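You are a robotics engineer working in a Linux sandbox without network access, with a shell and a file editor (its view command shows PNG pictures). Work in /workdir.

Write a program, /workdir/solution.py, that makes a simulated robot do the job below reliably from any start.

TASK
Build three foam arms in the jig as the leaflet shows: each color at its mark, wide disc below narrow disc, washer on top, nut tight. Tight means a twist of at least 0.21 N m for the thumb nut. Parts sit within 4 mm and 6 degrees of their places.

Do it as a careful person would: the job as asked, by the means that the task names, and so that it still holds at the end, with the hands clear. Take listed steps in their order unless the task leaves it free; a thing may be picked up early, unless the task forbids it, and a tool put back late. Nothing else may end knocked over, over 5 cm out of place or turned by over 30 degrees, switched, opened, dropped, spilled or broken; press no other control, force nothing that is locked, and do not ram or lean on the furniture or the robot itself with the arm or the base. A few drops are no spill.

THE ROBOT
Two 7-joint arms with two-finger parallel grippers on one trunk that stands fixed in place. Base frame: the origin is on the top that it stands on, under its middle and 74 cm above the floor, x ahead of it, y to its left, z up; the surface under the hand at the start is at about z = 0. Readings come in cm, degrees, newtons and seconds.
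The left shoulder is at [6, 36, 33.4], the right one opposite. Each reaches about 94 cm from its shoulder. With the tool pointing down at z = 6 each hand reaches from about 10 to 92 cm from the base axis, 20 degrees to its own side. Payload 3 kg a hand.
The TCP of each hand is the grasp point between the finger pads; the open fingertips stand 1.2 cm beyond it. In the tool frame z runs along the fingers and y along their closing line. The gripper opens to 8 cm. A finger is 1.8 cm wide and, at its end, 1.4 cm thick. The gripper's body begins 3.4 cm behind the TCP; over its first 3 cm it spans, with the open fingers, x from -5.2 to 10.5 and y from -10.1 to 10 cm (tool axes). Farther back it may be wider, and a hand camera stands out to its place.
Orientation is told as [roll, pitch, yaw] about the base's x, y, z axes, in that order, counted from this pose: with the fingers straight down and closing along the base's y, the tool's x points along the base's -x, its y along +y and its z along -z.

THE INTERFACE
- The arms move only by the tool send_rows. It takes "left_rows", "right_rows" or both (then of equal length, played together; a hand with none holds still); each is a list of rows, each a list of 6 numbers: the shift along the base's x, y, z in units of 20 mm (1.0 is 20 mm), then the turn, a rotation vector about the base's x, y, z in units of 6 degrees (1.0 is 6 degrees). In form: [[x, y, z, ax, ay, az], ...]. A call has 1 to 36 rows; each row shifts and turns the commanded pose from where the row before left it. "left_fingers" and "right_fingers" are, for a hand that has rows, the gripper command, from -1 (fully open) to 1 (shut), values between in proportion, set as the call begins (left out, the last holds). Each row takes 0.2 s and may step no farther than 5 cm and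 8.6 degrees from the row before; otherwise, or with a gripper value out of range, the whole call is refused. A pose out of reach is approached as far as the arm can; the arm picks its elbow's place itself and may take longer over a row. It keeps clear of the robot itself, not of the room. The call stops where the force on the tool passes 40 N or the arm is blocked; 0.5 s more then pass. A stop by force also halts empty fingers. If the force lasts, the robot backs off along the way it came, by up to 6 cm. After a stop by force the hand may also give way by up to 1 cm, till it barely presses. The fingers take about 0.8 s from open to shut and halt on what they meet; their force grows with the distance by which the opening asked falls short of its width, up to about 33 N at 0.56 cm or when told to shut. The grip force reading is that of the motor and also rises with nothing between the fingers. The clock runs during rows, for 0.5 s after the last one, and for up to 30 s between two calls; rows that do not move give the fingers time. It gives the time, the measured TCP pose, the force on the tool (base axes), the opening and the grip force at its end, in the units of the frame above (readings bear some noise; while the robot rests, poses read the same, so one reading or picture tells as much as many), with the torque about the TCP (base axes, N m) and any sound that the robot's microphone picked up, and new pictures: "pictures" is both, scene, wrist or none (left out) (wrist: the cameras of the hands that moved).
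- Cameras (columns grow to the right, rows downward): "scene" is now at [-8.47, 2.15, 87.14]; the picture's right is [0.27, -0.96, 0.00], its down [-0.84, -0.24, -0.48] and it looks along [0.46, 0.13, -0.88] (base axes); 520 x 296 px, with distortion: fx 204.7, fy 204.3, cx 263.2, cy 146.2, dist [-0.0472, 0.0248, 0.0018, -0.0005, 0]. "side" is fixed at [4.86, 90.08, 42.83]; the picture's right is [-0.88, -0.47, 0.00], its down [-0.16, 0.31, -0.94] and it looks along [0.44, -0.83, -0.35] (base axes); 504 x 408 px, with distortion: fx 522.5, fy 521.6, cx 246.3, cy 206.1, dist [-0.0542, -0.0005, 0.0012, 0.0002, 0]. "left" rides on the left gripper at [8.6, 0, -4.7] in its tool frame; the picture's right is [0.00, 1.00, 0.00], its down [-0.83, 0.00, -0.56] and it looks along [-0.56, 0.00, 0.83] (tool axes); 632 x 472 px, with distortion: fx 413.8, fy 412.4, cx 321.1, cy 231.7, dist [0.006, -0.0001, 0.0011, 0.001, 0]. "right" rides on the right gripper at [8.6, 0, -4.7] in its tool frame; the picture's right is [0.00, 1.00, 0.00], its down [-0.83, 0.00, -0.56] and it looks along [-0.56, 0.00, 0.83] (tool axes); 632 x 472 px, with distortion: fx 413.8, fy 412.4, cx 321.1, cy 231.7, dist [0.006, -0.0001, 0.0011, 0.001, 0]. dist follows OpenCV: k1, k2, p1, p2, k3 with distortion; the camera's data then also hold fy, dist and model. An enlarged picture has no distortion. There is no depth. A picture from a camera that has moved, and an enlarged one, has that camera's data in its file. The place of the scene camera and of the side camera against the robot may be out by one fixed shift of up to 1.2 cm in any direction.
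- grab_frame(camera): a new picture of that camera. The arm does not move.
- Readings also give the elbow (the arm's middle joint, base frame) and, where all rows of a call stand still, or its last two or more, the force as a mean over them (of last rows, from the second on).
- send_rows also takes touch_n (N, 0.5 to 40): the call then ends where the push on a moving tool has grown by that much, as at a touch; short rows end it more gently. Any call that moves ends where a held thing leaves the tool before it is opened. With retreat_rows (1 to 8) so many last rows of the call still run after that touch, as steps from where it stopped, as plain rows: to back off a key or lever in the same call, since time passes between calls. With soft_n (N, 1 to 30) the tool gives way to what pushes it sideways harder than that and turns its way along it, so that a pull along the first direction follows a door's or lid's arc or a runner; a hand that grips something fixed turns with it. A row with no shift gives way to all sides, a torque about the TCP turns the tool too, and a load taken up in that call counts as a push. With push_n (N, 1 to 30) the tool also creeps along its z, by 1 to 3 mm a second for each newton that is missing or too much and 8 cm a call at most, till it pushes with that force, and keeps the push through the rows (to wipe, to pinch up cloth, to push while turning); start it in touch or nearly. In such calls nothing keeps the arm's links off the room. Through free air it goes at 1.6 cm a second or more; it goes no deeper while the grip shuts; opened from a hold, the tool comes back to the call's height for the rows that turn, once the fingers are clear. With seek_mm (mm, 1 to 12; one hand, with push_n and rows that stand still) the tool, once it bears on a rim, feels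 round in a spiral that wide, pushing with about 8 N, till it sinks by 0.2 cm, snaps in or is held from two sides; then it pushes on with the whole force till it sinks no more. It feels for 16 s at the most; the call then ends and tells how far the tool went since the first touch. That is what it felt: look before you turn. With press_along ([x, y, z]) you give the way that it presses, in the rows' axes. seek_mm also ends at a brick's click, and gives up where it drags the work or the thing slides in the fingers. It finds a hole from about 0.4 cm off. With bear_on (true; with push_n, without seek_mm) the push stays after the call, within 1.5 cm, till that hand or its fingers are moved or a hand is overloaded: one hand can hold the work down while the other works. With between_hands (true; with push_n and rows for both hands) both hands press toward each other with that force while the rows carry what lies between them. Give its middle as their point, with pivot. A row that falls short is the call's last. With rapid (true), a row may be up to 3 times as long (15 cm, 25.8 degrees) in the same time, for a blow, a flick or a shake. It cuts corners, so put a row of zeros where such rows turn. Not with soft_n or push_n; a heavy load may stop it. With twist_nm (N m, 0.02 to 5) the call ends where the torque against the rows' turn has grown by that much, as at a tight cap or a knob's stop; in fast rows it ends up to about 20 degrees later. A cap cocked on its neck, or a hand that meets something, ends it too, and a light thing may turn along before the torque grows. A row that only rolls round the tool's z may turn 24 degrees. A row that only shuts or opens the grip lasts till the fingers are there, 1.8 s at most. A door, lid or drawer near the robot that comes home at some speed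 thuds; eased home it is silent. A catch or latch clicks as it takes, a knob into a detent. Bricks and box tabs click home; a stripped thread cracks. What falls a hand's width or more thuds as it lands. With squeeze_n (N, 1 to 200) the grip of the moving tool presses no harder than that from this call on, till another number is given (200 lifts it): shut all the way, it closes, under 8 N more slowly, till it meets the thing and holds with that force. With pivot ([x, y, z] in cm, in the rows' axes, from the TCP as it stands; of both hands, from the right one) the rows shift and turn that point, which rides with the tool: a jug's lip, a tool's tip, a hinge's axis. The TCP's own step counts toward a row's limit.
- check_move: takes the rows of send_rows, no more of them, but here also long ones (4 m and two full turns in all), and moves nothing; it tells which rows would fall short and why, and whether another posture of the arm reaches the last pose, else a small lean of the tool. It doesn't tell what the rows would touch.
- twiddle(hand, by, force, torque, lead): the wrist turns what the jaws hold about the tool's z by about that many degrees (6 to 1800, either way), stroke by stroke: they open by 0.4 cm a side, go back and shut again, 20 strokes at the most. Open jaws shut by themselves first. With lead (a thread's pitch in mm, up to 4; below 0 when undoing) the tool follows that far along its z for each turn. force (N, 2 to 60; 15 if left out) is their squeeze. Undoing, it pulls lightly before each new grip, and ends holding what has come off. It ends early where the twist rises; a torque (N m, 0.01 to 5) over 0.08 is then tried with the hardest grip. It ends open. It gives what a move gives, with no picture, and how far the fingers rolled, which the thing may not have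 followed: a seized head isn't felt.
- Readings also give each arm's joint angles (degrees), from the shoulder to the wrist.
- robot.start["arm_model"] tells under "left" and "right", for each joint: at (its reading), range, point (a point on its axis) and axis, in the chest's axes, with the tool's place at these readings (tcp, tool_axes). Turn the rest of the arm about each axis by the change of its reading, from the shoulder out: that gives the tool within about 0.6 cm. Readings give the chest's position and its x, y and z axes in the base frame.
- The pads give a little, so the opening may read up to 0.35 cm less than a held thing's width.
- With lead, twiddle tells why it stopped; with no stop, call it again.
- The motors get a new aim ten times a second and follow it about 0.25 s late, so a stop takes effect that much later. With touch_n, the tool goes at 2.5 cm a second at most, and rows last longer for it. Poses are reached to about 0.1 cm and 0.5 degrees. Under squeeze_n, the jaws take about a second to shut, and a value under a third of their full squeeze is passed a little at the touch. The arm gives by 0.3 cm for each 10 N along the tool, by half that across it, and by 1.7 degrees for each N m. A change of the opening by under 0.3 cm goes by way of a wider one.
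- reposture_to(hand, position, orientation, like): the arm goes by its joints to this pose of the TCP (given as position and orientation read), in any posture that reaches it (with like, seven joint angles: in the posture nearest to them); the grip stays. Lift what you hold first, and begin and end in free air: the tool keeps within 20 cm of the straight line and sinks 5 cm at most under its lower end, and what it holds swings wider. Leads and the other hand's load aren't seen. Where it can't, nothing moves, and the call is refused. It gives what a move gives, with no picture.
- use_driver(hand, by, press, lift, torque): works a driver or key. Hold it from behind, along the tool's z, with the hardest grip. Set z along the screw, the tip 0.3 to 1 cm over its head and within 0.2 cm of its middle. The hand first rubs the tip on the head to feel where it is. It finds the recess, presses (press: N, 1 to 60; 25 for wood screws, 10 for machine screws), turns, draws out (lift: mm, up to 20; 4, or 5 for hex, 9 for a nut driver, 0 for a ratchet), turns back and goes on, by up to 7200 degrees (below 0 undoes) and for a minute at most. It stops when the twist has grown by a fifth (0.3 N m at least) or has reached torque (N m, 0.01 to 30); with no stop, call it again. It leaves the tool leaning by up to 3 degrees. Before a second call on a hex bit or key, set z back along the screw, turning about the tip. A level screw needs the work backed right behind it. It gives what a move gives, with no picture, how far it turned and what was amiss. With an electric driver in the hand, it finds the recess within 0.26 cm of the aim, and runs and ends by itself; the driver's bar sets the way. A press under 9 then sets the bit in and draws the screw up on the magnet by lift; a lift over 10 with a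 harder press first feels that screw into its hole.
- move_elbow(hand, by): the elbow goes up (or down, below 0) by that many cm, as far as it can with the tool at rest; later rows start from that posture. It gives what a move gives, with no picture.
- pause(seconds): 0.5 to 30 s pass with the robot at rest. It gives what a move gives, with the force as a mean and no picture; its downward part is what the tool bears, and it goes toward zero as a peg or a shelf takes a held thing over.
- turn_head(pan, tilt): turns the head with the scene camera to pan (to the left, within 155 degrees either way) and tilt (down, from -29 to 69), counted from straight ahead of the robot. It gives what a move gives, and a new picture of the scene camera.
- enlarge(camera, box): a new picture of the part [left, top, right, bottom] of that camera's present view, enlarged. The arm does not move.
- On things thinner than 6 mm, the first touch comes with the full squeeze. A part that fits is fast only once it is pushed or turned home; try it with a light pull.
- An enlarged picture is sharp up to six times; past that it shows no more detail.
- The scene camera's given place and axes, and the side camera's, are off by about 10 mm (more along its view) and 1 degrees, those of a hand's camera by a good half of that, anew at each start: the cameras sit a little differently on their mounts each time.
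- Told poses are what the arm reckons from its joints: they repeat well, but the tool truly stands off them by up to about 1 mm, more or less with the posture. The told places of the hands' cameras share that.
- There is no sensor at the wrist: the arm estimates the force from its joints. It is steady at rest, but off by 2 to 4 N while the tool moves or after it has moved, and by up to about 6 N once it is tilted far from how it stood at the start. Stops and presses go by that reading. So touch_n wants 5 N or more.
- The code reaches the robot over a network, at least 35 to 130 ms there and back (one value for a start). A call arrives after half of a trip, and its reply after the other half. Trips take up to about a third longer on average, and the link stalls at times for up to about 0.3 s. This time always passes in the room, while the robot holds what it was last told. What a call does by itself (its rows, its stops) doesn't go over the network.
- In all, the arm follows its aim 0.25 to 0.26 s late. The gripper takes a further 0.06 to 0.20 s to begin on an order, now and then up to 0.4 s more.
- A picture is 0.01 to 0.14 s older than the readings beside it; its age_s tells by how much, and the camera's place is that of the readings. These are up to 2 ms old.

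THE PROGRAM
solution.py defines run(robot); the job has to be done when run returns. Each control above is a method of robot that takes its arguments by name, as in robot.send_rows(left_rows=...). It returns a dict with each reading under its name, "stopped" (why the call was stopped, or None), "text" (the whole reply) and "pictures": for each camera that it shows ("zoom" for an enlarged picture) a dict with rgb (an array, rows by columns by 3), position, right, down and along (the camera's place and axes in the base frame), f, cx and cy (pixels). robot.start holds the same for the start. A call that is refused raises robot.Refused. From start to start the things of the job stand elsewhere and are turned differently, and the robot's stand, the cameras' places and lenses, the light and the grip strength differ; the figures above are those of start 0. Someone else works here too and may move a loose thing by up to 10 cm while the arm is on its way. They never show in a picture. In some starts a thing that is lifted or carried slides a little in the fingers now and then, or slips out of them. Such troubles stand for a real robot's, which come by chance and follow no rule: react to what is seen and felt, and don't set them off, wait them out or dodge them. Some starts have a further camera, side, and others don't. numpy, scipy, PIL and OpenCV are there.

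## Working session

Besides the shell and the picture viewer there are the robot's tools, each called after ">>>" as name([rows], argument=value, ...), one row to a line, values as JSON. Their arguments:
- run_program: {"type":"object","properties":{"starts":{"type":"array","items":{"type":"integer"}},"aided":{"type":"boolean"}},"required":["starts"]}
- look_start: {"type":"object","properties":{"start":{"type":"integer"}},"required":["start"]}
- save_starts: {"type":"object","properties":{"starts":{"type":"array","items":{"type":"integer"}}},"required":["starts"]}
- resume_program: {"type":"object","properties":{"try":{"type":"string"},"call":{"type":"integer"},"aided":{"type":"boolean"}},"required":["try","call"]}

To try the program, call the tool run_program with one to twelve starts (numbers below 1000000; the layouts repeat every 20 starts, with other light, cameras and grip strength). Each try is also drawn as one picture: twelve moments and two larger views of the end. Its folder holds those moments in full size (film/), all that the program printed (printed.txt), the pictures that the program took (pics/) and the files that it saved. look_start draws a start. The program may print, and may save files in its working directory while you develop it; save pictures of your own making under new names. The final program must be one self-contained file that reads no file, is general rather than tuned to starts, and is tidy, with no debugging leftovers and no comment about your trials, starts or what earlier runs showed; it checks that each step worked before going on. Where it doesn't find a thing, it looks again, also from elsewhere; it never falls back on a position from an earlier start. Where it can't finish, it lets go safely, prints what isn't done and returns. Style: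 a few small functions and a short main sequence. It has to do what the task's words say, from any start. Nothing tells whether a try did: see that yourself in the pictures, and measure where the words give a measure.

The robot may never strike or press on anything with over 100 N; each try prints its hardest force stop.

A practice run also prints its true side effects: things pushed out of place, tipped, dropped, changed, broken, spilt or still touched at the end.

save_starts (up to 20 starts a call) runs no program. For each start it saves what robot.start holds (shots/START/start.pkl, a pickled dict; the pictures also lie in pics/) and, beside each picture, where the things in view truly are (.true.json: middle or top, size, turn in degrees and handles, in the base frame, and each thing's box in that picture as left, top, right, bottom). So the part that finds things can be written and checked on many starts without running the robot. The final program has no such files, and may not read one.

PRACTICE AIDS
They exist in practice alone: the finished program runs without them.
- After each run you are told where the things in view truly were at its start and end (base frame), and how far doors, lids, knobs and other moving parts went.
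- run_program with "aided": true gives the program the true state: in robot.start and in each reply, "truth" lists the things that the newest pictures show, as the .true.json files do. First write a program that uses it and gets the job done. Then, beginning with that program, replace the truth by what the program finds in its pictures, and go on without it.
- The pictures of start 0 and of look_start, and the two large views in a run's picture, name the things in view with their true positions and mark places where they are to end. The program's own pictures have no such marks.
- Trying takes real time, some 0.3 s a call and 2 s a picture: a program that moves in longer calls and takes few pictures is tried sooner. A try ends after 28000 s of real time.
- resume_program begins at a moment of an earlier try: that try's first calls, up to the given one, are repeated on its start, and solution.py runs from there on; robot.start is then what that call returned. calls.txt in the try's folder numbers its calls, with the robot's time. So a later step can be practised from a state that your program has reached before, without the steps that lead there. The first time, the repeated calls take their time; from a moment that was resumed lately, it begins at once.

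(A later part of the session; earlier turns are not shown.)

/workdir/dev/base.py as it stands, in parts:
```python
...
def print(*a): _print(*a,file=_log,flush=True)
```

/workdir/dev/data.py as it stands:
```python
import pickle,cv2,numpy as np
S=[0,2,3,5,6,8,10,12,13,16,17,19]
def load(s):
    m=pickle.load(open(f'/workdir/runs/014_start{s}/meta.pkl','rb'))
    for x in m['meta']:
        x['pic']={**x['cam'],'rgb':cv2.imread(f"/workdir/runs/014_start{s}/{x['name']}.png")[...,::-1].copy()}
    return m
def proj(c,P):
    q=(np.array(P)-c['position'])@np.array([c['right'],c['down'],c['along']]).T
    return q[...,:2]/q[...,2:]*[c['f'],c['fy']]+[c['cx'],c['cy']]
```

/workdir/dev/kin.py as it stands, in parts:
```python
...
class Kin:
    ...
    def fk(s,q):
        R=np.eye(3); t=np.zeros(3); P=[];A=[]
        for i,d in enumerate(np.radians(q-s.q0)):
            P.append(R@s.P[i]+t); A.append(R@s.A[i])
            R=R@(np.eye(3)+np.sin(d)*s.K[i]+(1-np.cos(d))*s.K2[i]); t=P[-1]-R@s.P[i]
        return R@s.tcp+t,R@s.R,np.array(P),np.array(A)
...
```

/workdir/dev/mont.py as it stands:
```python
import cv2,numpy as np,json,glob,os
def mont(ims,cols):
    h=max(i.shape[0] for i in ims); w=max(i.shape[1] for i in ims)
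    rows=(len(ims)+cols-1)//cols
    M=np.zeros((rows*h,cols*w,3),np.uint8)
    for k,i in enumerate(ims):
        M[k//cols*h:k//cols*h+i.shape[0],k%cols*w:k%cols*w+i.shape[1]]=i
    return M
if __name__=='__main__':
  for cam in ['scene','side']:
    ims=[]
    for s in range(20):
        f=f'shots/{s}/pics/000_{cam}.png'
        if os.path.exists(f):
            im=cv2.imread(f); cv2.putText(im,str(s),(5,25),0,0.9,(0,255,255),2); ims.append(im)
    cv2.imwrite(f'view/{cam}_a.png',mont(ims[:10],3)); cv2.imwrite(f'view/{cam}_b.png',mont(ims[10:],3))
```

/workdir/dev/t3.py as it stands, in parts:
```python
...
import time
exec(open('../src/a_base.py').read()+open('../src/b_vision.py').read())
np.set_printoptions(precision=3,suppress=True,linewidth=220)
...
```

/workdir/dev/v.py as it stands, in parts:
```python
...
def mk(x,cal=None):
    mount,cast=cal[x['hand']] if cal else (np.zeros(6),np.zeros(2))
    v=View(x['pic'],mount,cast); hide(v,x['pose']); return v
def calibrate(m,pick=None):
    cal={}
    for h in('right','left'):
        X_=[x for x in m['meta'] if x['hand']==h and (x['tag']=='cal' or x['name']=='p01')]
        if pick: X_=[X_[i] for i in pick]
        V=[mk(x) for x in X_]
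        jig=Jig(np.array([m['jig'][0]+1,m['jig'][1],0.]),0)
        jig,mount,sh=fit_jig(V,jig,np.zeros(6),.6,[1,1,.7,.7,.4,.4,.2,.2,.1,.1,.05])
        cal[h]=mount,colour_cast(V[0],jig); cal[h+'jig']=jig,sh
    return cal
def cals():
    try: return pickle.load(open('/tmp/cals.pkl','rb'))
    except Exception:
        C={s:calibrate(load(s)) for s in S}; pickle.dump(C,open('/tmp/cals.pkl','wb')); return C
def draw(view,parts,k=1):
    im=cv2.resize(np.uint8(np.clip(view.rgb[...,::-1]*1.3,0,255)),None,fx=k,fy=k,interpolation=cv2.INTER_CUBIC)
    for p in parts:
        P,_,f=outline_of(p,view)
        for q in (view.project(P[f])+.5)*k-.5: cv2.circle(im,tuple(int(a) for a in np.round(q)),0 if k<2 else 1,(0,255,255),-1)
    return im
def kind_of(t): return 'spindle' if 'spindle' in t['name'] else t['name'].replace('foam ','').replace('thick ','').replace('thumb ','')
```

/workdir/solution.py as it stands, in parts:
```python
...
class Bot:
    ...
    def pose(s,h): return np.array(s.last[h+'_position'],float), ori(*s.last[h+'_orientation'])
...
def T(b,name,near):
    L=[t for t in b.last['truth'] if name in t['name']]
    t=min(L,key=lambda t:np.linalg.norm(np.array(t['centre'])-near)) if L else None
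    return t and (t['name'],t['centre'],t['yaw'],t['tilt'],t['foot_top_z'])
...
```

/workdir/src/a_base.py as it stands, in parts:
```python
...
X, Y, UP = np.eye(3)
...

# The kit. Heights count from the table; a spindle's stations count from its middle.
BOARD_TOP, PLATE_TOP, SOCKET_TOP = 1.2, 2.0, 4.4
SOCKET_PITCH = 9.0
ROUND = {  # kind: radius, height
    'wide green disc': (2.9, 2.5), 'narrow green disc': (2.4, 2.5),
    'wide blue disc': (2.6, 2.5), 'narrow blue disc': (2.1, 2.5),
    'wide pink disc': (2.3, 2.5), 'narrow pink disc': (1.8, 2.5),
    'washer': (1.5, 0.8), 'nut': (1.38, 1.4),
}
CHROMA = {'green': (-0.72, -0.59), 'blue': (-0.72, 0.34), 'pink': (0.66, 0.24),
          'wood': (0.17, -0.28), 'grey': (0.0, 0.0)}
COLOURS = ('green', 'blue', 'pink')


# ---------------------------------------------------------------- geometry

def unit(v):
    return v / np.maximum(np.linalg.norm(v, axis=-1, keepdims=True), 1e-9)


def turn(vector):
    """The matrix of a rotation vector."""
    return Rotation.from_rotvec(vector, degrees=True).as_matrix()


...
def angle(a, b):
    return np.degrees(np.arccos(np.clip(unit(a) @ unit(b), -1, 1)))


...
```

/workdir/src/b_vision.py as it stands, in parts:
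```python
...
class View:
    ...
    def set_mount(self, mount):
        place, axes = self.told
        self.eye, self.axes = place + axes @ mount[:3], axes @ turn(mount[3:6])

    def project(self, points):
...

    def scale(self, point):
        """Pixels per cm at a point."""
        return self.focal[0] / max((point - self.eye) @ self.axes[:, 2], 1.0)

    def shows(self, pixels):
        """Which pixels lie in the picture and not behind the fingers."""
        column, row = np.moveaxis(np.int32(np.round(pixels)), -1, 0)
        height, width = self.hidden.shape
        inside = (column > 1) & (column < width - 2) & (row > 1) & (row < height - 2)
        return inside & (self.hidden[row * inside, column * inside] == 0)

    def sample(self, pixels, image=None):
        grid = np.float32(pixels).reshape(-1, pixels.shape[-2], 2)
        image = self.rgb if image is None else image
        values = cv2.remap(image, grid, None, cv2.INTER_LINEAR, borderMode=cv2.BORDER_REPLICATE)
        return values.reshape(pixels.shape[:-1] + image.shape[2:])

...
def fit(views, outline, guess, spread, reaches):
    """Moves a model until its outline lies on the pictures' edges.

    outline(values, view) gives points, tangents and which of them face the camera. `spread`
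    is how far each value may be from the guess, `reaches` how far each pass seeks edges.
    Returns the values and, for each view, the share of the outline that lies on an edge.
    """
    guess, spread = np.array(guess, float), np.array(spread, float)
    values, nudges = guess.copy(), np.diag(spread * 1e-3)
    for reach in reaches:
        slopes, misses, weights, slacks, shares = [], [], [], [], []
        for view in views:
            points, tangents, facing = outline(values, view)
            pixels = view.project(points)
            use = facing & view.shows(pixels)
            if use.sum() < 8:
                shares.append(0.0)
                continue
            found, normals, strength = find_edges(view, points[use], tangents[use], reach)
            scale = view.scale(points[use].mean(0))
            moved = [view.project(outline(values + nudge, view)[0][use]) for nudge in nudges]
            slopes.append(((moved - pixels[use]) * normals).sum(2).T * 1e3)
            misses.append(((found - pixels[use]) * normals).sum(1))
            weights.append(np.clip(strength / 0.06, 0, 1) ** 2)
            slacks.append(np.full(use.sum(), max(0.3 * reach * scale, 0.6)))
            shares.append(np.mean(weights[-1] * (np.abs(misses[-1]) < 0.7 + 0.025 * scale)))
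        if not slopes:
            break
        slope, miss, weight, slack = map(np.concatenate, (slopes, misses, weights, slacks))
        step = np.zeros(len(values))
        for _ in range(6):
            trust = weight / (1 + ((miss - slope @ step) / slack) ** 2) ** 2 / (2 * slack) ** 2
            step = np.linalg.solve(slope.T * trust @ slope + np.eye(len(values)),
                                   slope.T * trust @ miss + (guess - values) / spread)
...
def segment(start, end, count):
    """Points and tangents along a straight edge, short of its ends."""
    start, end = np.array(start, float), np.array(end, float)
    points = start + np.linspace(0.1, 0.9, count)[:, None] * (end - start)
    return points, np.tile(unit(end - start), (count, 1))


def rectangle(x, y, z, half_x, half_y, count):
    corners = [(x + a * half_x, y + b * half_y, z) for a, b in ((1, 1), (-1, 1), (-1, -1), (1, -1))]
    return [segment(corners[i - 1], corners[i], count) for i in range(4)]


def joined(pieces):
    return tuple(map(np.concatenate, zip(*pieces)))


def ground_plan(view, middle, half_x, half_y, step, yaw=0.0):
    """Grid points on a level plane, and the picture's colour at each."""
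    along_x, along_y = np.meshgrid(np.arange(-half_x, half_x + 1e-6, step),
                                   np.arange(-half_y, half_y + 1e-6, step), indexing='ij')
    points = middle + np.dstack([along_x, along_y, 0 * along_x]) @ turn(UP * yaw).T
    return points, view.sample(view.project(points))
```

```bash
cd /workdir; ls runs | tr '\n' ' '; echo; grep -h -i -A1 "twid" runs/01[123]*/log.txt | cut -c1-520 | head -14; cat > dev/t8.py <<'E'
from v import *
import os; os.chdir('/tmp')
import builtins
from kin import Kin
C=cals()
for s in [3,12,8]:
    m=load(s); j=C[s]['rightjig'][0]
    V=[mk(x,C[s]) for x in m['meta'] if x['tag']=='over']
    def outline(v,view):
        p,t=joined(rectangle(v[0],v[1],1.2,v[2],v[3],60)); return p+[*m['jig'],0],t,np.ones(len(p),bool)
    v,sh=fit(V,outline,[0,0,17,35],[1,1,1,1],(2,1.5,1,.7,.4,.3,.2,.1)); builtins.print('board',v,np.round(sh,1))
for s,jy,q in [(0,10,[70,-32,-38,148,-23,61,48]),(2,0,[74,-54,-45,146,-36,80,49]),(5,5,[71,-44,-42,147,-30,71,48]),(17,15,[74,-24,-35,151,-17,50,53]),(19,5,[67,-44,-39,147,-28,72,45])]:
    st=pickle.load(open(f'/workdir/shots/{s}/start.pkl','rb')); k=Kin(st,'right'); t,R,P,A=k.fk(np.array(q,float))
    builtins.print(s,'elbow caps',(P[3]+6.5*A[3])[1]-5.8-jy,(P[3]-6.5*A[3])[1]-5.8-jy,'j3',P[2][1]-6.3-jy, 'fore start',(P[4]-26*A[4])[1]-6-jy)
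t,R,P,A=k.fk(np.array([0,0,0,90,0,90,0.])); builtins.print(P,A,t,R,k.lim)
E
cd dev; python3 t8.py
```

```text
002_start1 003_start0 004_start0 005_start0 006_start0 007_start0 008_start0 009_start0 010_start0 010_start20 011_start0 012_start0 013_start0 014_start0 014_start10 014_start12 014_start13 014_start16 014_start17 014_start19 014_start2 014_start3 014_start5 014_start6 014_start8 
>> twiddle [35.65, 10.28, 19.03] [-1.5, 3.6, -65.1] [0.4, -0.9, 0.1] [0.12, -0.18, -0.08] 4.3 j7 96.3 ['stops so far: 1, the hardest at 40 N', 'fingers rolled: 360.0', 'strokes: 7'] ('thumb nut', [36.0, 9.9, 18.0], -107.0, 0, [17.3, 18.7]) t 174.1
>> twiddle [35.88, 9.69, 18.7] [-1.3, 3.7, -66.8] [-0.4, 0.5, 0.4] [-0.09, -0.13, -0.16] 4.19 j7 118.7 ['stops so far: 1, the hardest at 40 N', 'fingers rolled: 910.0', 'strokes: 6'] ('thumb nut', [36.0, 9.9, 17.7], 69.0, 0, [17.0, 18.4]) t 238.7
>> twiddle [36.13, 9.53, 18.62] [0.1, 4.1, -46.6] [-0.6, -0.7, -1.2] [0.14, -0.12, -0.09] 4.25 j7 100.4 ['stops so far: 1, the hardest at 40 N', 'fingers rolled: 880.0', 'strokes: 6'] ('thumb nut', [36.0, 9.9, 17.4], -47.0, 0, [16.7, 18.1]) t 303.5
>> twiddle [36.04, 9.68, 18.83] [2.4, 3.8, -11.3] [-0.8, -0.1, -1.1] [0.0, -0.27, -0.16] 4.32 j7 65.9 ['stops so far: 1, the hardest at 40 N', 'fingers rolled: 320.0', 'strokes: 4', 'stopped: the twist at the wrist rose to the torque asked for'] ('thumb nut', [36.0, 9.9, 17.4], -55.0, 0, [16.7, 18.1]) t 342.1
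right at [36.01 10.   24.97] [0.1, 0.1, -0.2] err [ 0.01  0.   -0.03] [ 0.1  0.1 -0.2] F [-0.7, 0.4, -1.7] w 4.32 j [ 38.   6.  19. 124.  -2.  50.  59.] ['stops so far: 1, the hardest at 40 N']
--
>> twiddle 0.3 18.32 yaw -160.3 Fz -0.9 Mz -0.09 4.18 ['fingers rolled: 12.0', 'strokes: 2', 'stopped: the twist at the wrist rose to the torque'] nut -170.0 [16.7, 18.1] sp [36.0, 9.9] 88.0 w 35.0 [15.9, 16.7] t 231.5
['fingers rolled: 12.0', 'strokes: 2', 'stopped: the twist at the wrist rose to the torque asked for']
>> twiddle 0.45 18.3 yaw 169.7 Fz 0.2 Mz -0.1 4.15 ['fingers rolled: 48.0', 'strokes: 2', 'stopped: the twist at the wrist rose to the torque'] nut -171.0 [16.7, 18.1] sp [36.0, 9.9] 87.0 w 34.0 [15.9, 16.7] t 246.5
['fingers rolled: 48.0', 'strokes: 2', 'stopped: the twist at the wrist rose to the torque asked for']
>> twiddle 0.6 18.29 yaw 49.8 Fz -0.4 Mz -0.13 4.15 ['fingers rolled: 120.0', 'strokes: 2'] nut -172.0 [16.7, 18.1] sp [36.0, 9.9] 87.0 w 34.0 [15.9, 16.7] t 255.7
['fingers rolled: 120.0', 'strokes: 2']
board [ 0.03  0.12 16.94 34.88] [0.8 1.  1. ]
board [-0.05 -0.05 16.96 34.93] [0.8 0.6 0.9]
board [ 0.02  0.02 16.95 34.96] [1. 1. 1.]
0 elbow caps -59.151591831580895 -69.03371726695707 j3 -68.03228134801276 fore start -55.566393478645864
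2 elbow caps -60.826744743793405 -68.55461510980119 j3 -66.87164325780506 fore start -57.66439837495439
5 elbow caps -60.647633146533465 -69.70937786642207 j3 -68.0524961344899 fore start -57.57390895349978
17 elbow caps -59.786810536058766 -69.27039161634666 j3 -69.65611920318946 fore start -54.62886568543695
19 elbow caps -60.09282311528366 -69.45819853374691 j3 -67.48912463075543 fore start -57.52587085266677
[[  6.01 -35.98  33.4 ]
 [  6.01 -35.98  33.4 ]
 [  6.01 -35.98  65.01]
 [ 14.26 -35.99  65.  ]
 [ 52.65 -35.99  73.25]
 [ 52.65 -35.99  73.25]
 [ 61.46 -35.98  62.56]] [[ 0.  0.  1.]
 [ 0.  1.  0.]
 [-0. -0.  1.]
 [ 0.  1. -0.]
 [ 1. -0.  0.]
 [ 0.  1.  0.]
 [ 0.  0. -1.]] [ 61.46 -35.98  52.56] [[-1.  0.  0.]
 [ 0.  1.  0.]
 [-0.  0. -1.]] [[-164.  164.]
 [ -99.   99.]
 [-164.  164.]
 [   6.  174.]
 [-164.  164.]
 [ -33.  179.]
 [-209.  119.]]
```

View /workdir/start0/pics/000_side.png

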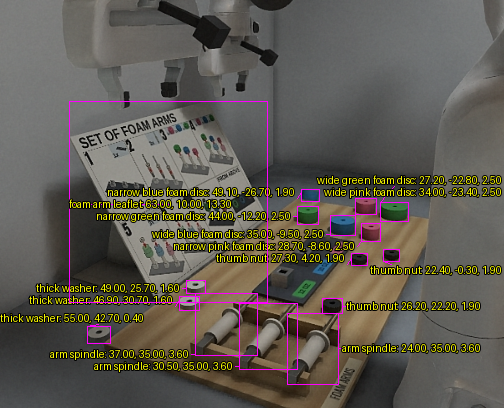

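```bash
cd /workdir
python3 - <<'E'
s=open('src/a_base.py').read()
s=s[:s.index("# The kit.")]+'''# The kit. Heights count from the table; a spindle's stations count from its middle.
BOARD_TOP, PLATE_TOP, SOCKET_TOP, TIP_TOP = 1.2, 2.0, 4.4, 18.0
SOCKET_PITCH, LABEL_X, LEAFLET_LEAN = 9.0, -3.92, 31.0
FOOT, SLEEVE = (0.6, -8.0, -5.2), (1.1, -5.2, 0.5)  # radius, from, to
COLLAR, THREAD = (1.55, 0.5, 0.9), (0.38, 0.9, 7.7)
THREAD_LEAD = 0.125
ROUND = {  # kind: radius, height
    'wide green disc': (2.9, 2.5), 'narrow green disc': (2.4, 2.5),
    'wide blue disc': (2.6, 2.5), 'narrow blue disc': (2.1, 2.5),
    'wide pink disc': (2.3, 2.5), 'narrow pink disc': (1.8, 2.5),
    'washer': (1.6, 0.8), 'nut': (1.38, 1.4),
}
STEPS = {  # the leaflet's steps in order, with the height of each seated part's middle
    'spindle': 10.0, 'wide {} disc': 12.15, 'narrow {} disc': 14.65, 'washer': 16.3, 'nut': 17.4,
}
COLOURS = ('green', 'blue', 'pink')
CHROMA = {'green': (-0.72, -0.59), 'blue': (-0.72, 0.34), 'pink': (0.66, 0.24), 'grey': (0.0, 0.0)}


class Setback(Exception):
    """A step did not work and may be tried again."""


'''+s[s.index("# ---------------------------------------------------------------- geometry"):]
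open('src/a_base.py','w').write(s)
s=open('src/b_vision.py').read()
s=s.replace('''    outline(values, view) gives points, tangents and which of them face the camera. `spread`
    is how far''','''    outline(values, view) gives points, tangents and how well each can be seen. `spread`
    is how far''')
s=s.replace('''            points, tangents, facing = outline(values, view)
            pixels = view.project(points)
            use = facing & view.shows(pixels)
''','''            points, tangents, plain = outline(values, view)
            pixels = view.project(points)
            use = (plain > 0) & view.shows(pixels)
''')
s=s.replace("np.clip(strength / 0.06, 0, 1) ** 2)","np.clip(strength / 0.04, 0, 1) ** 2 * plain[use])")
s=s.replace("shares.append(np.mean(weights[-1] * (np.abs(misses[-1]) < 0.7 + 0.025 * scale)))","shares.append(weights[-1] @ (abs(misses[-1]) < 0.7 + 0.025 * scale) / plain[use].sum())")
s=s.replace('''    def scale(self, point):''','''    def on_level(self, point, z):
        """The point on the same line of sight at another height."""
        return self.eye + (point - self.eye) * (z - self.eye[2]) / (point[2] - self.eye[2])

    def hide(self, points):
        cv2.fillConvexPoly(self.hidden, cv2.convexHull(np.int32(self.project(points))), 1)

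    def scale(self, point):''')
open('src/b_vision.py','w').write(s)
E
cat > src/c_things.py <<'E'

# ---------------------------------------------------------------- the jig and the leaflet

@dataclass
class Frame:
    """A place on the table with a heading."""
    origin: np.ndarray
    yaw: float

    @property
    def axes(self):
        return turn(UP * self.yaw)

    def point(self, x, y, z):
        return self.origin + self.axes @ [x, y, z]


SOCKETS = (SOCKET_PITCH, 0.0, -SOCKET_PITCH)
JIG_EDGES = joined(rectangle(-1, 0, PLATE_TOP, 4.5, 13.5, 20) + [
    edge for y in SOCKETS for edge in
    rectangle(0, y, SOCKET_TOP, 1.45, 1.45, 10) + rectangle(LABEL_X, y, PLATE_TOP, 1.02, 2.98, 10)])
LEAFLET_AXES = turn(Y * LEAFLET_LEAN)
LEAFLET_EDGES = joined([segment((0, -21, 0.5), (0, 21, 0.5), 30)] + [
    segment((0, y, 0.5), (0, y, 0.5) + 22 * LEAFLET_AXES[:, 2], 40) for y in (-21, 21)])


def placed(edges, origin, yaw):
    points, tangents = (part @ turn(UP * yaw).T for part in edges)
    return points + origin, tangents, np.ones(len(points))


def spot_jig(view):
    """The rough place of the middle socket, by the grey plate with three labels, or None."""
    step = 0.25
    x, y = np.meshgrid(np.arange(-8, 8.1, step), np.arange(-15, 15.1, step), indexing='ij')
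    label = (abs(x - LABEL_X) < 1) & (abs((y + 4.5) % SOCKET_PITCH - 4.5) < 3)
    pattern = np.float32(label | (abs(x + 1) > 4.5) | (abs(y) > 13.5))
    ahead = view.on_level(view.eye + view.axes[:, 2], PLATE_TOP)
    best, jig = 0.65, None
    for yaw in range(-40, 41, 4):
        points, rgb = ground_plan(view, ahead, 28, 36, step, yaw)
        chroma = view.chroma(cv2.blur(rgb, (3, 3)))
        vivid = np.where(np.linalg.norm(chroma, axis=2) > 0.55, 0.45, chroma @ [1, -1])
        match = cv2.matchTemplate(np.float32(vivid), pattern, cv2.TM_CCOEFF_NORMED)
        row, column = np.unravel_index(match.argmax(), match.shape)
        if match.max() > best:
            middle = points[row + x.shape[0] // 2, column + x.shape[1] // 2]
            best, jig = match.max(), Frame(middle * [1, 1, 0], yaw)
    return jig


def fit_jig(views, jig, mount, mount_spread, reaches):
    """Fits the jig's pose together with the camera's mount; also gives the worst edge share."""
    def outline(values, view):
        view.set_mount(values[:6])
        return placed(JIG_EDGES, values[6:9], values[9])

    values, shares = fit(views, outline, np.r_[mount, jig.origin, jig.yaw],
                         [mount_spread] * 6 + [1, 1, 0.03, 3], reaches)
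    for view in views:
        view.set_mount(values[:6])
    return Frame(values[6:9], values[9]), values[:6], min(shares)


def patch_chroma(view, jig, x, y, half_x, half_y):
    rgb = ground_plan(view, jig.point(x, y, PLATE_TOP), half_x, half_y, 0.2, jig.yaw)[1]
    return np.median(view.chroma(rgb), (0, 1))


def colour_cast(view, jig):
    """The camera's colour cast, from the bluish grey of the jig's plate."""
    return view.cast + patch_chroma(view, jig, 0, 0, 3, 13) - [-0.035, 0.05]


def read_marks(view, jig):
    """For each colour, how far along the jig the socket at its label lies."""
    def colour_at(y):
        seen = patch_chroma(view, jig, LABEL_X, y, 0.8, 2.6)
        return max(COLOURS, key=lambda colour: unit(np.array(CHROMA[colour])) @ seen)

    return {colour_at(y): y for y in SOCKETS}


def fit_leaflet(views, jig):
    """The middle of the leaflet's lower edge, sought behind the board."""
    def outline(values, _):
        return placed(LEAFLET_EDGES, [*values[:2], 0], values[2])

    fits = [fit(views, outline, [*jig.point(17.8, y, 0)[:2], jig.yaw], [1, 2, 2], (1.2, 0.8, 0.4, 0.2))
            for y in np.arange(-9, 10, 1.5)]
    (x, y, yaw), _ = max(fits, key=lambda found: sum(found[1]))
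    return Frame(np.array([x, y, 0]), yaw)


# ---------------------------------------------------------------- the parts and their outlines

@dataclass(eq=False)
class Part:
    """A part's z runs along its hole; a spindle's runs from its foot to its tip."""
    kind: str
    centre: np.ndarray
    axes: np.ndarray
    share: float = 0.0

    @property
    def axis(self):
        return self.axes[:, 2]

    @property
    def tilt(self):
        return min(angle(self.axis, UP), angle(self.axis, -UP))

    def moved(self, shift, rotation):
        return Part(self.kind, self.centre + shift, turn(rotation) @ self.axes)

    def out_of(self, place, axes):
        """The part in base axes, if it was given in those of a pose."""
        return Part(self.kind, place + axes @ self.centre, axes @ self.axes, self.share)

    def into(self, place, axes):
        return self.out_of(-place @ axes, axes.T)

    def sections(self):
        """The part as cylinders: radius, from, to."""
        if self.kind == 'spindle':
            return [FOOT, SLEEVE, COLLAR, THREAD]
        radius, height = ROUND[self.kind]
        return [(radius, -height / 2, height / 2)]

    def surface(self, every=4):
        return self.centre + np.concatenate([
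            radius * CIRCLE[::every] + UP * z for radius, low, high in self.sections()
            for z in np.linspace(low, high, int(high - low) + 2)]) @ self.axes.T

    def bottom(self):
        return self.surface()[:, 2].min()


CIRCLE = np.array([[np.cos(a), np.sin(a), 0] for a in np.arange(64) * np.pi / 32])


def rim(eye, radius, z, outward, every=1, weight=1.0):
    """The circle at one end of a cylinder about z; `outward` is the way that its face looks."""
    ring = CIRCLE[::every]
    facing = ((eye[2] - z) * outward > 0) | (ring @ eye > radius)
    return radius * ring + UP * z, ring[:, [1, 0, 2]] * [-1, 1, 0], facing * weight


def flanks(eye, radius, low, high, count, weight=1.0):
    """The two straight sides of a cylinder about z."""
    distance = max(np.hypot(*eye[:2]), 1e-6)
    limb = np.arccos(min(radius / distance, 1)) * np.array([-1, 1]) + np.arctan2(eye[1], eye[0])
    plain = np.full(count, weight * (distance > 1.5 * radius))
    return [(*segment((x, y, low), (x, y, high), count), plain)
            for x, y in zip(radius * np.cos(limb), radius * np.sin(limb))]


def behind(points, eye, radius, z):
    """Which points a disc at height z hides from the eye."""
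    share = (z - points[:, 2]) / (eye[2] - points[:, 2] + 1e-9)
    crossing = points[:, :2] + share[:, None] * (eye[:2] - points[:, :2])
    return (share > 1e-3) & (share < 1) & (np.linalg.norm(crossing, axis=1) < radius + 0.05)


def round_outline(kind, eye):
    radius, height = ROUND[kind]
    way = np.copysign(1, eye[2])
    top, faint = way * height / 2, 0.3 if kind == 'washer' else 0.6
    open_to_eye = abs(eye[2] - top) > 0.4 * np.hypot(*eye[:2])
    hole = rim(eye, 0.44, top - way * (0 if kind == 'nut' else 0.1), way, 2, 0.7 * open_to_eye)
    return joined([rim(eye, radius, top, way), rim(eye, radius, -top, -way, 1, faint), hole]
                  + flanks(eye, radius, -top, top, int(4 * height), faint))


def foot_edges(eye):
    """The long edges and the end of a spindle's square foot."""
    half, low, high = FOOT
    pieces = []
    for a, b in ((X, Y), (Y, -X), (-X, -Y), (-Y, X)):
        corner, seen = half * (a + b), (eye @ a > half, eye @ b > half)
        pieces.append((*segment(corner + UP * low, corner + UP * high, 8), np.full(8, 0.7 * any(seen))))
        pieces.append((*segment(corner + UP * low, half * (a - b) + UP * low, 4), np.full(4, 0.7 * seen[0])))
    return pieces


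def spindle_outline(eye):
    points, tangents, plain = joined(
        flanks(eye, *SLEEVE, 20) + flanks(eye, *THREAD, 20) + foot_edges(eye)
        + [rim(eye, SLEEVE[0], SLEEVE[1], -1, 2), rim(eye, COLLAR[0], COLLAR[1], -1, 2),
           rim(eye, COLLAR[0], COLLAR[2], 1, 2), rim(eye, 0.3, 8.0, 1, 8)])
    for radius, z in ((COLLAR[0], COLLAR[1]), (COLLAR[0], COLLAR[2]), SLEEVE[:2]):
        plain[behind(points, eye, radius, z)] = 0
    return points, tangents, plain


def outline_of(part, view):
    eye = (view.eye - part.centre) @ part.axes
    points, tangents, plain = (spindle_outline(eye) if part.kind == 'spindle'
                               else round_outline(part.kind, eye))
    return points @ part.axes.T + part.centre, tangents @ part.axes.T, plain


WIDE_SEARCH, NEAR_SEARCH = (0.8, 0.5, 0.3, 0.15, 0.08), (0.35, 0.25, 0.15, 0.08, 0.05)


def fit_part(view, part, shifts, turns, reaches):
    """Fits a part that may shift by about the given vectors and turn by the given turns."""
    shifts, turns = np.reshape(shifts, (-1, 3)), np.reshape(turns, (-1, 3))

    def posed(values):
        return part.moved(values[:len(shifts)] @ shifts, values[len(shifts):] @ turns)

    count = len(shifts) + len(turns)
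    values, shares = fit([view], lambda values, _: outline_of(posed(values), view),
                         np.zeros(count), np.ones(count), reaches)
    fitted = posed(values)
    fitted.share = shares[0]
    return fitted


def best_of(parts):
    return max(parts, key=lambda part: part.share)


# ---------------------------------------------------------------- finding loose parts

PLAN_STEP, PLAN_LEVEL = 0.2, 2.4
LEVEL_SHIFTS = 0.6 * np.array([X, Y])


def hue_of(kind):
    return kind.split()[1] if 'disc' in kind else 'grey'


def likeness(view, rgb, kind):
    """How much colours look like a kind of part, up to a constant."""
    off = np.linalg.norm(view.chroma(rgb) - CHROMA[hue_of(kind)], axis=-1)
    if 'disc' in kind:
        return np.float32(np.exp(-0.5 * (off / 0.25) ** 2))
    light = np.log(rgb.mean(-1) + 6) * (-1 if kind == 'nut' else 1)
    return np.float32(0.6 * np.exp(-0.5 * (off / 0.14) ** 2) + 0.8 * light)


def shifted(plan, offset):
    shift = np.float32([[1, 0, -offset[1] / PLAN_STEP], [0, 1, -offset[0] / PLAN_STEP]])
    return cv2.warpAffine(plan, shift, plan.shape[::-1], borderMode=cv2.BORDER_REPLICATE)


def peaks(response, least, most):
    top = np.flatnonzero((response == maximum_filter(response, 15)) & (response > least))
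    return top[np.argsort(-response.flat[top])][:most]


def blobs(like, usable, radius):
    """Where in a ground plan a patch of some size stands out all round."""
    inner = cv2.GaussianBlur(cv2.morphologyEx(like, cv2.MORPH_CLOSE, np.ones((7, 7))), (0, 0), 2.5)
    outer = np.sort([shifted(like, way * (radius + 0.9)) for way in CIRCLE[::4]], 0)[6:14].mean(0)
    return peaks(cv2.GaussianBlur(inner - outer, (0, 0), 2) * usable, 0.22, 6)


def bars(like, usable):
    """Where in a ground plan a bar like a spindle's sleeve stands out, and along which way."""
    ways, responses = CIRCLE[:32:2], []
    for way in ways:
        along = np.mean([shifted(like, way * t) for t in np.linspace(-2.4, 2.4, 7)], 0)
        beside = [shifted(along, np.cross(UP, way) * t) for t in (-1.9, 1.9, -0.6, 0.6)]
        responses.append(np.minimum(*beside[2:]) - np.maximum(*beside[:2]))
    response = cv2.GaussianBlur(np.max(responses, 0), (0, 0), 2) * usable
    return [(at, ways[np.argmax(responses, 0).flat[at]]) for at in peaks(response, 0.2, 6)]


def resting(view, kind, point, axes, level):
    """A part on the line of sight through a point, with its lowest point at a level."""
    height = level - Part(kind, np.zeros(3), axes).bottom()
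    return Part(kind, view.on_level(point, height), axes)


def has_colour(view, part):
    """Whether the part's face has the colour of its kind, and is dark or light as it should be."""
    radius, low, high = SLEEVE if part.kind == 'spindle' else part.sections()[0]
    middle = part.centre + part.axis * (low + high) / 2
    inner, outer = (view.sample(view.project(middle + CIRCLE * size))
                    for size in (0.6 * radius, radius + 1.2))
    off = np.linalg.norm(np.median(view.chroma(inner), 0) - CHROMA[hue_of(part.kind)])
    if 'disc' in part.kind:
        return off < 0.35
    return off < 0.2 and (np.median(inner) < np.median(outer)) == (part.kind == 'nut')


def fit_round(view, kind, point):
    """The pose that best explains a blob: flat if that fits, else leaning or on its side."""
    flat = best_of([fit_part(view, resting(view, kind, point, np.eye(3), level),
                             LEVEL_SHIFTS, [], WIDE_SEARCH) for level in (BOARD_TOP, 0, PLATE_TOP)])
    if flat.share > 0.93:
        return flat
    leans = [turn(way * 35) for way in CIRCLE[::8]] + [turn(way * 90) for way in CIRCLE[:32:8]]
    tilted = best_of([fit_part(view, resting(view, kind, point, axes, 0.5), np.diag([0.6, 0.6, 0.5]),
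                               15 * axes.T[:2], WIDE_SEARCH) for axes in leans + [np.eye(3)]])
    return tilted if tilted.share > flat.share + 0.06 else flat


def lying_axes(way, roll=0.0):
    return np.array([np.cross(UP, way), UP, way]).T @ turn(UP * roll)


def fit_spindle(view, point, way):
    """The pose of a lying spindle whose sleeve is seen at a point."""
    sleeve = view.on_level(point, 3.2)
    return best_of([fit_part(view, Part('spindle', sleeve + 2.2 * to_tip, lying_axes(to_tip)),
                             0.6 * np.eye(3), [6 * UP, 3 * np.cross(UP, way)], (1.0,) + WIDE_SEARCH)
                    for to_tip in (way, -way)])


def with_roll(view, spindle):
    """The spindle fitted anew, with the turn of its square foot."""
    fits = [fit_part(view, spindle.moved(0, spindle.axis * roll), 0.3 * np.eye(3),
                     spindle.axes.T * [[2], [2], [8]], NEAR_SEARCH) for roll in range(-30, 46, 15)]
    return best_of(fits)


def sightings(view, is_free):
    """Guesses at what lies in a picture: a kind, a point and, for a spindle, its direction."""
    points, rgb = ground_plan(view, view.on_level(view.eye + view.axes[:, 2], PLAN_LEVEL), 28, 36, PLAN_STEP)
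    usable = view.shows(view.project(points)) & is_free(points)
    points = points.reshape(-1, 3)

    def like(kind):
        return cv2.GaussianBlur(likeness(view, rgb, kind), (0, 0), 0.8)

    for kind in [f'wide {colour} disc' for colour in COLOURS]:
        yield from ((kind, points[at], None) for at in blobs(like(kind), usable, ROUND[kind][0]))
    yield from (('spindle', points[at], way) for at, way in bars(like('spindle'), usable))
    for kind in ('washer', 'nut'):
        yield from ((kind, points[at], None) for at in blobs(like(kind), usable, ROUND[kind][0]))


def identify(view, kind, point, way):
    """The part at a sighting in an enlarged picture, or None."""
    if kind == 'spindle':
        part = with_roll(view, fit_spindle(view, point, way))
    else:
        part = best_of([fit_round(view, name, point) for name in {kind, kind.replace('wide', 'narrow')}])
    return part if part.share > 0.6 and has_colour(view, part) else None

E
cat > dev/t5.py <<'E'
from v import *
C=cals(); from collections import Counter
n=Counter(); ims=[]
for s in S:
    m=load(s); j=C[s]['rightjig'][0]; V=[]
    for x in m['meta']:
        if x['tag']!='over': continue
        v=mk(x,C[s]); V.append(v)
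        def free(P):
            l=(P-j.origin)@j.axes
            return ~((abs(l[...,0]+1)<4.6)&(abs(l[...,1])<13.5)|((l[...,0]>17.8)&(abs(l[...,1])<22)))
        t=time.time(); G=list(sightings(v,free)); dt=time.time()-t
        tr=[(kind_of(t).replace('narrow','wide'),np.array(t['centre'])+([0,2.2,0] if 'spin' in t['name'] else 0),t['tilt']) for t in x['truth'] if 'leaf' not in t['name']]
        hit=set()
        for k,p,w in G:
            d,i=min([(np.linalg.norm(v.on_level(p,c[2])-c),i) for i,(kk,c,tl) in enumerate(tr) if kk==k]+[(99,0)])
            if d<1.5:
                hit.add(i); n['ok '+k[:4]]+=1; n['dmax '+k[:4]]=max(n['dmax '+k[:4]],round(d,2))
                if k=='spindle' and x['hand']=='left' and s<6:
                    q=with_roll(v,fit_spindle(v,p,w)); print(q.centre-tr[i][1]+[0,2.2,0],q.axis,np.round(angle(q.axes[:,1],UP)),round(q.share,2),has_colour(v,q))
            else: n['false '+k[:4]]+=1
        for i,(k,c,tl) in enumerate(tr):
            if i not in hit and v.shows(v.project(c+3*CIRCLE)).all(): print('miss',s,x['name'],k,c,tl)
    L=[t for t in m['truth'] if 'leaf' in t['name']][0]; t=time.time(); f=fit_leaflet(V,j); print(s,'leaf',f.origin-L['centre'],round(f.yaw-L['yaw']-90,1),round(time.time()-t,1))
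print(dict(n),dt)
E
rm /tmp/cals.pkl; sed -i 's/jig=Jig(/jig=Frame(/' dev/v.py; cd dev; time python3 t5.py
```

```text
miss 0 p01 arm jig [35.  10.   2.8] 0
[ 0.08  0.05 -0.22] [-0. -1.  0.] 6.0 0.86 True
[ 0.04  0.05 -0.23] [-0.01 -1.   -0.01] 9.0 0.84 True
[ 0.04  0.01 -0.06] [-0.   -1.    0.01] 5.0 0.89 True
miss 0 p14 arm jig [35.  10.   2.8] 0
0 leaf [ -9.59   0.03 -13.3 ] -0.3 0.1
miss 2 p00 arm jig [30.   0.   2.8] 0
[-0.06 -0.09 -0.37] [-0.01 -1.   -0.  ] 6.0 0.87 True
[-1.77  0.29 -0.2 ] [-0.38 -0.92  0.02] 30.0 0.28 True
2 leaf [ -9.45  -0.07 -13.3 ] 0.3 0.1
miss 3 p00 arm jig [35.   0.   2.8] 0
miss 3 p01 arm jig [35.   0.   2.8] 0
[ 0.02  0.05 -0.08] [ 0. -1. -0.] 2.0 0.84 True
[-0.01  0.02 -0.22] [-0. -1. -0.] 10.0 0.81 True
miss 3 p14 spindle [24.  27.2  3.6] 90
3 leaf [ -9.51   0.08 -13.3 ] 0.3 0.1
miss 5 p01 arm jig [35.   5.   2.8] 0
[ 0.03  0.11 -0.3 ] [ 0.01 -1.   -0.04] 4.0 0.9 True
[-0.06  0.09 -0.5 ] [-0.   -1.   -0.04] 10.0 0.86 True
[-0.14  0.06 -0.49] [-0.01 -1.   -0.04] 7.0 0.9 True
miss 5 p14 washer [51.5 35.9  1.6] 0
miss 5 p14 arm jig [35.   5.   2.8] 0
5 leaf [ -9.57  -0.05 -13.3 ] -0.2 0.1
miss 6 p01 arm jig [35.   5.   2.8] 0
miss 6 p14 spindle [24.  32.2  3.6] 90
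6 leaf [ -9.58  -0.27 -13.3 ] -0.1 0.1
miss 8 p01 arm jig [35.   5.   2.8] 0
miss 8 p15 washer [55.1 30.9  0.4] 0
miss 8 p15 arm jig [35.   5.   2.8] 0
8 leaf [ -9.56   0.13 -13.3 ] 0.0 0.1
miss 10 p14 washer [38.3 35.4  1.4] 45
10 leaf [ -9.65   0.11 -13.3 ] 0.0 0.1
miss 12 p00 arm jig [35.  -5.   2.8] 0
miss 12 p01 arm jig [35.  -5.   2.8] 0
miss 12 p13 spindle [24.  22.2  3.6] 90
12 leaf [ -9.63  -0.12 -13.3 ] 0.0 0.1
miss 13 p01 arm jig [35.   5.   2.8] 0
miss 13 p14 washer [55.9 31.6  0.4] 0
miss 13 p14 arm jig [35.   5.   2.8] 0
13 leaf [ -9.62   0.98 -13.3 ] -0.1 0.1
miss 16 p01 arm jig [35.   5.   2.8] 0
miss 16 p14 arm jig [35.   5.   2.8] 0
16 leaf [ -9.54  -0.89 -13.3 ] 0.3 0.1
miss 17 p01 arm jig [35.  15.   2.8] 0
miss 17 p15 arm jig [35.  15.   2.8] 0
17 leaf [ -9.59  -0.04 -13.3 ] -0.0 0.1
miss 19 p01 arm jig [35.   5.   2.8] 0
miss 19 p16 washer [52.4 29.7  1.4] 44
miss 19 p16 arm jig [35.   5.   2.8] 0
19 leaf [ -9.68   0.06 -13.3 ] -0.1 0.1
{'ok wide': 125, 'dmax wide': np.float64(1.48), 'false spin': 103, 'false wash': 85, 'ok nut': 86, 'dmax nut': np.float64(0.87), 'false nut': 130, 'ok wash': 53, 'dmax wash': np.float64(0.81), 'ok spin': 50, 'dmax spin': np.float64(1.44), 'false wide': 7} 0.16221976280212402
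real	0m17.733s
user	0m19.038s
sys	0m0.825s
```

```bash
cd /workdir; cat > dev/t9.py <<'E'
from v import *
from mont import mont
C=cals(); ims=[]
for s in [8,10,13,19,3]:
    m=load(s); x=[x for x in m['meta'] if x['tag']=='over'][-1]; v=mk(x,C[s])
    points,rgb=ground_plan(v,v.on_level(v.eye+v.axes[:,2],PLAN_LEVEL),24,24,PLAN_STEP)
    like=cv2.GaussianBlur(likeness(v,rgb,'washer'),(0,0),.8)
    inner = cv2.GaussianBlur(cv2.morphologyEx(like, cv2.MORPH_CLOSE, np.ones((7, 7))), (0, 0), 2.5)
    outer = np.sort([shifted(like, way * (1.6 + 0.9)) for way in CIRCLE[::4]], 0)[6:14].mean(0)
    r=cv2.GaussianBlur(inner-outer,(0,0),2)
    g=lambda a:np.uint8(np.clip(np.dstack([a]*3),0,255))
    ims.append(cv2.resize(np.vstack([np.uint8(rgb[...,::-1]),g((like-np.median(like))*150+110),g(r*400)]),None,fx=1.5,fy=1.5))
cv2.imwrite('../view/t.png',mont(ims,5))
E
cd dev; python3 t9.py
```

```text
(no output)
```

View /workdir/view/t.png

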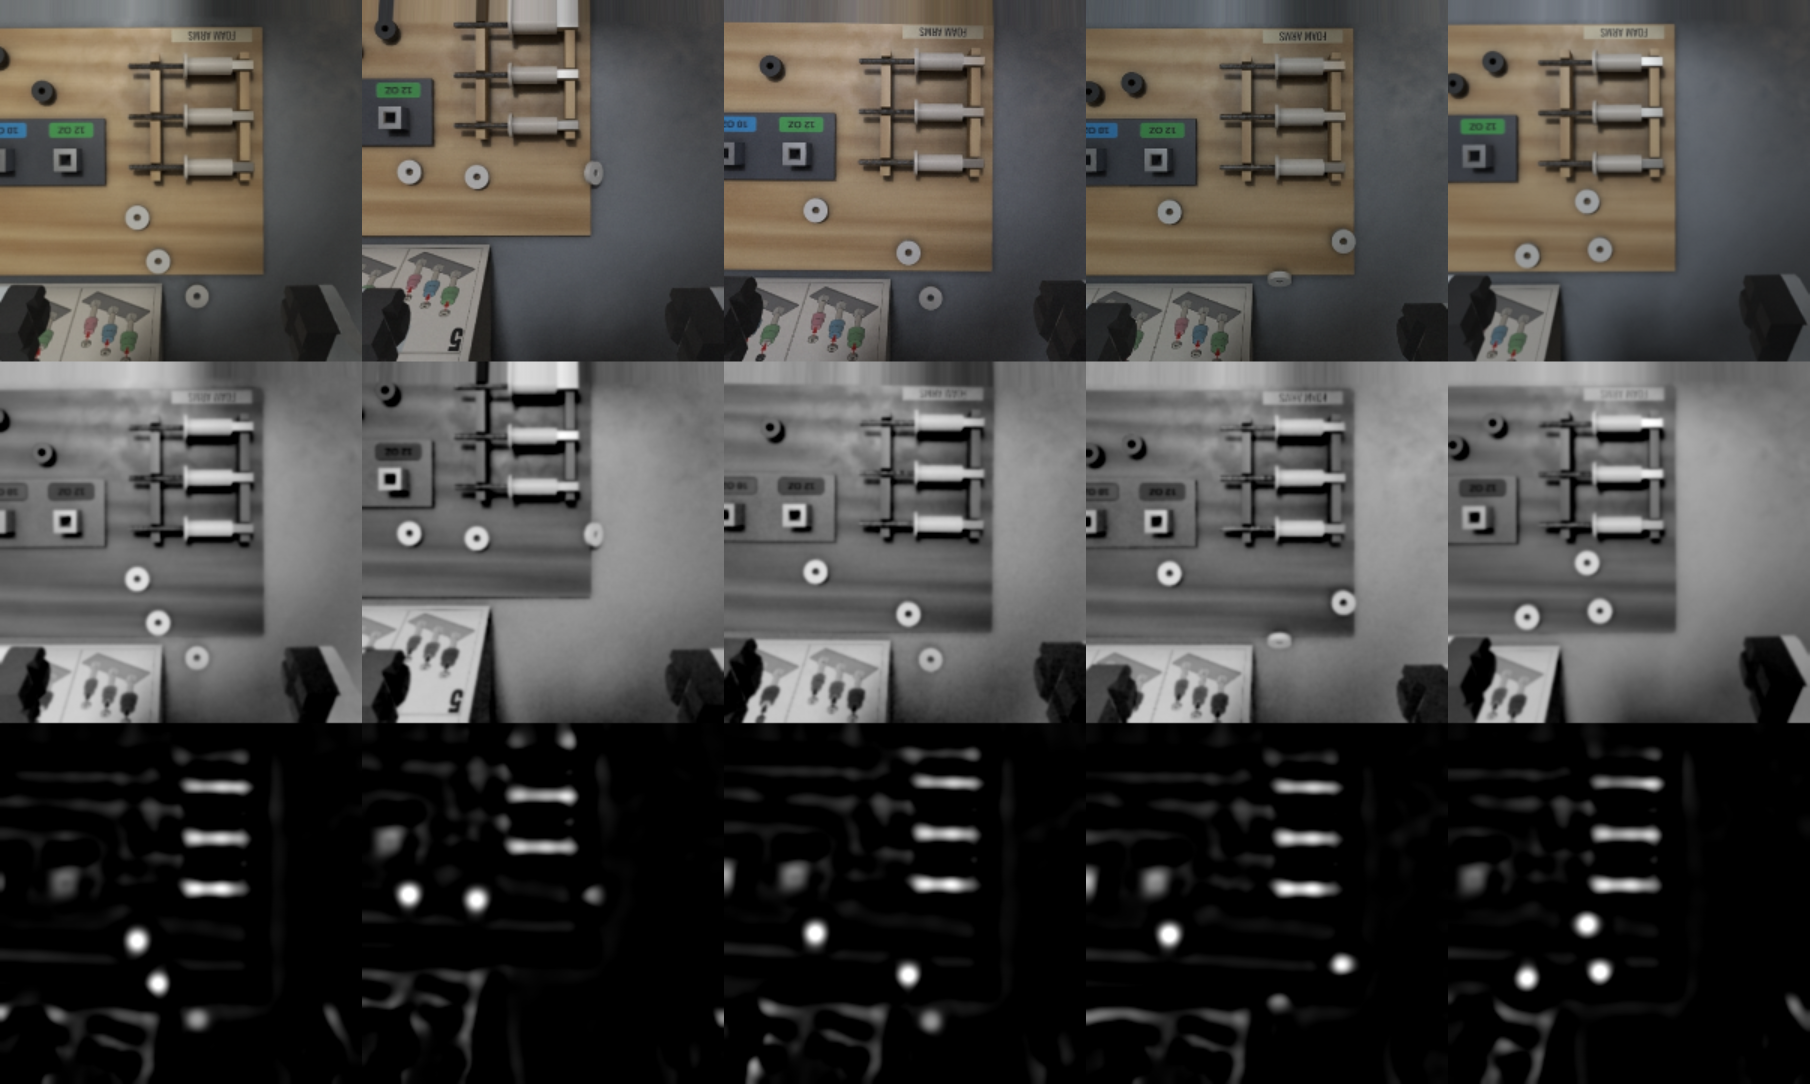

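```bash
cd /workdir; cat > dev/t10.py <<'E'
from v import *
import v as VV
from mont import mont
C=cals(); ims=[]
for s in [2,3,5,8,12,13]:
    m=load(s); V=[mk(x,C[s]) for x in m['meta'] if x['tag']=='rack' or (x['hand']=='left' and x['tag']in('over','hover'))]
    sp=sorted(t['centre'] for t in m['truth'] if 'spindle' in t['name'])
    def outline(d,view):
        VV.FOOT=(d[0],d[1],d[2]); VV.SLEEVE=(d[3],d[2],d[4]); VV.COLLAR=(d[5],d[4],d[6]); VV.THREAD=(d[7],d[6],7.7)
        return joined([outline_of(Part('spindle',np.array(c)+d[8:11],lying_axes(-Y)),view) for c in sp])
    d,sh=fit(V,outline,[.6,-8,-5.2,1.1,.5,1.55,.9,.38,0,0,0],[.1]*8+[.1]*3,(.4,.3,.2,.1,.1,.05)); print(s,d,np.round(sh,1))
    if s in(2,5):
        for v in V[:1]+V[-2:-1]: ims.append(draw(v,[Part('spindle',np.array(c)+d[8:11],lying_axes(-Y)) for c in sp],1.5))
cv2.imwrite('../view/t.png',mont(ims,2))
E
cd dev; python3 t10.py
```

```text
2 [ 0.54 -7.99 -5.2   1.08  0.51  1.57  0.92  0.36 -0.    0.02  0.14] [0.3 0.9 0.  0.8 0. ]Traceback (most recent call last):
  File "/workdir/dev/t10.py", line 13, in <module>
    for v in V[:1]+V[-2:-1]: ims.append(draw(v,[Part('spindle',np.array(c)+d[8:11],lying_axes(-Y)) for c in sp],1.5))
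                                        ~~~~^^^^^^^^^^^^^^^^^^^^^^^^^^^^^^^^^^^^^^^^^^^^^^^^^^^^^^^^^^^^^^^^^^^^^^^^
  File "/workdir/dev/v.py", line 31, in draw
    for q in (view.project(P[f])+.5)*k-.5: cv2.circle(im,tuple(int(a) for a in np.round(q)),0 if k<2 else 1,(0,255,255),-1)
                           ~^^^
IndexError: arrays used as indices must be of integer (or boolean) type
```

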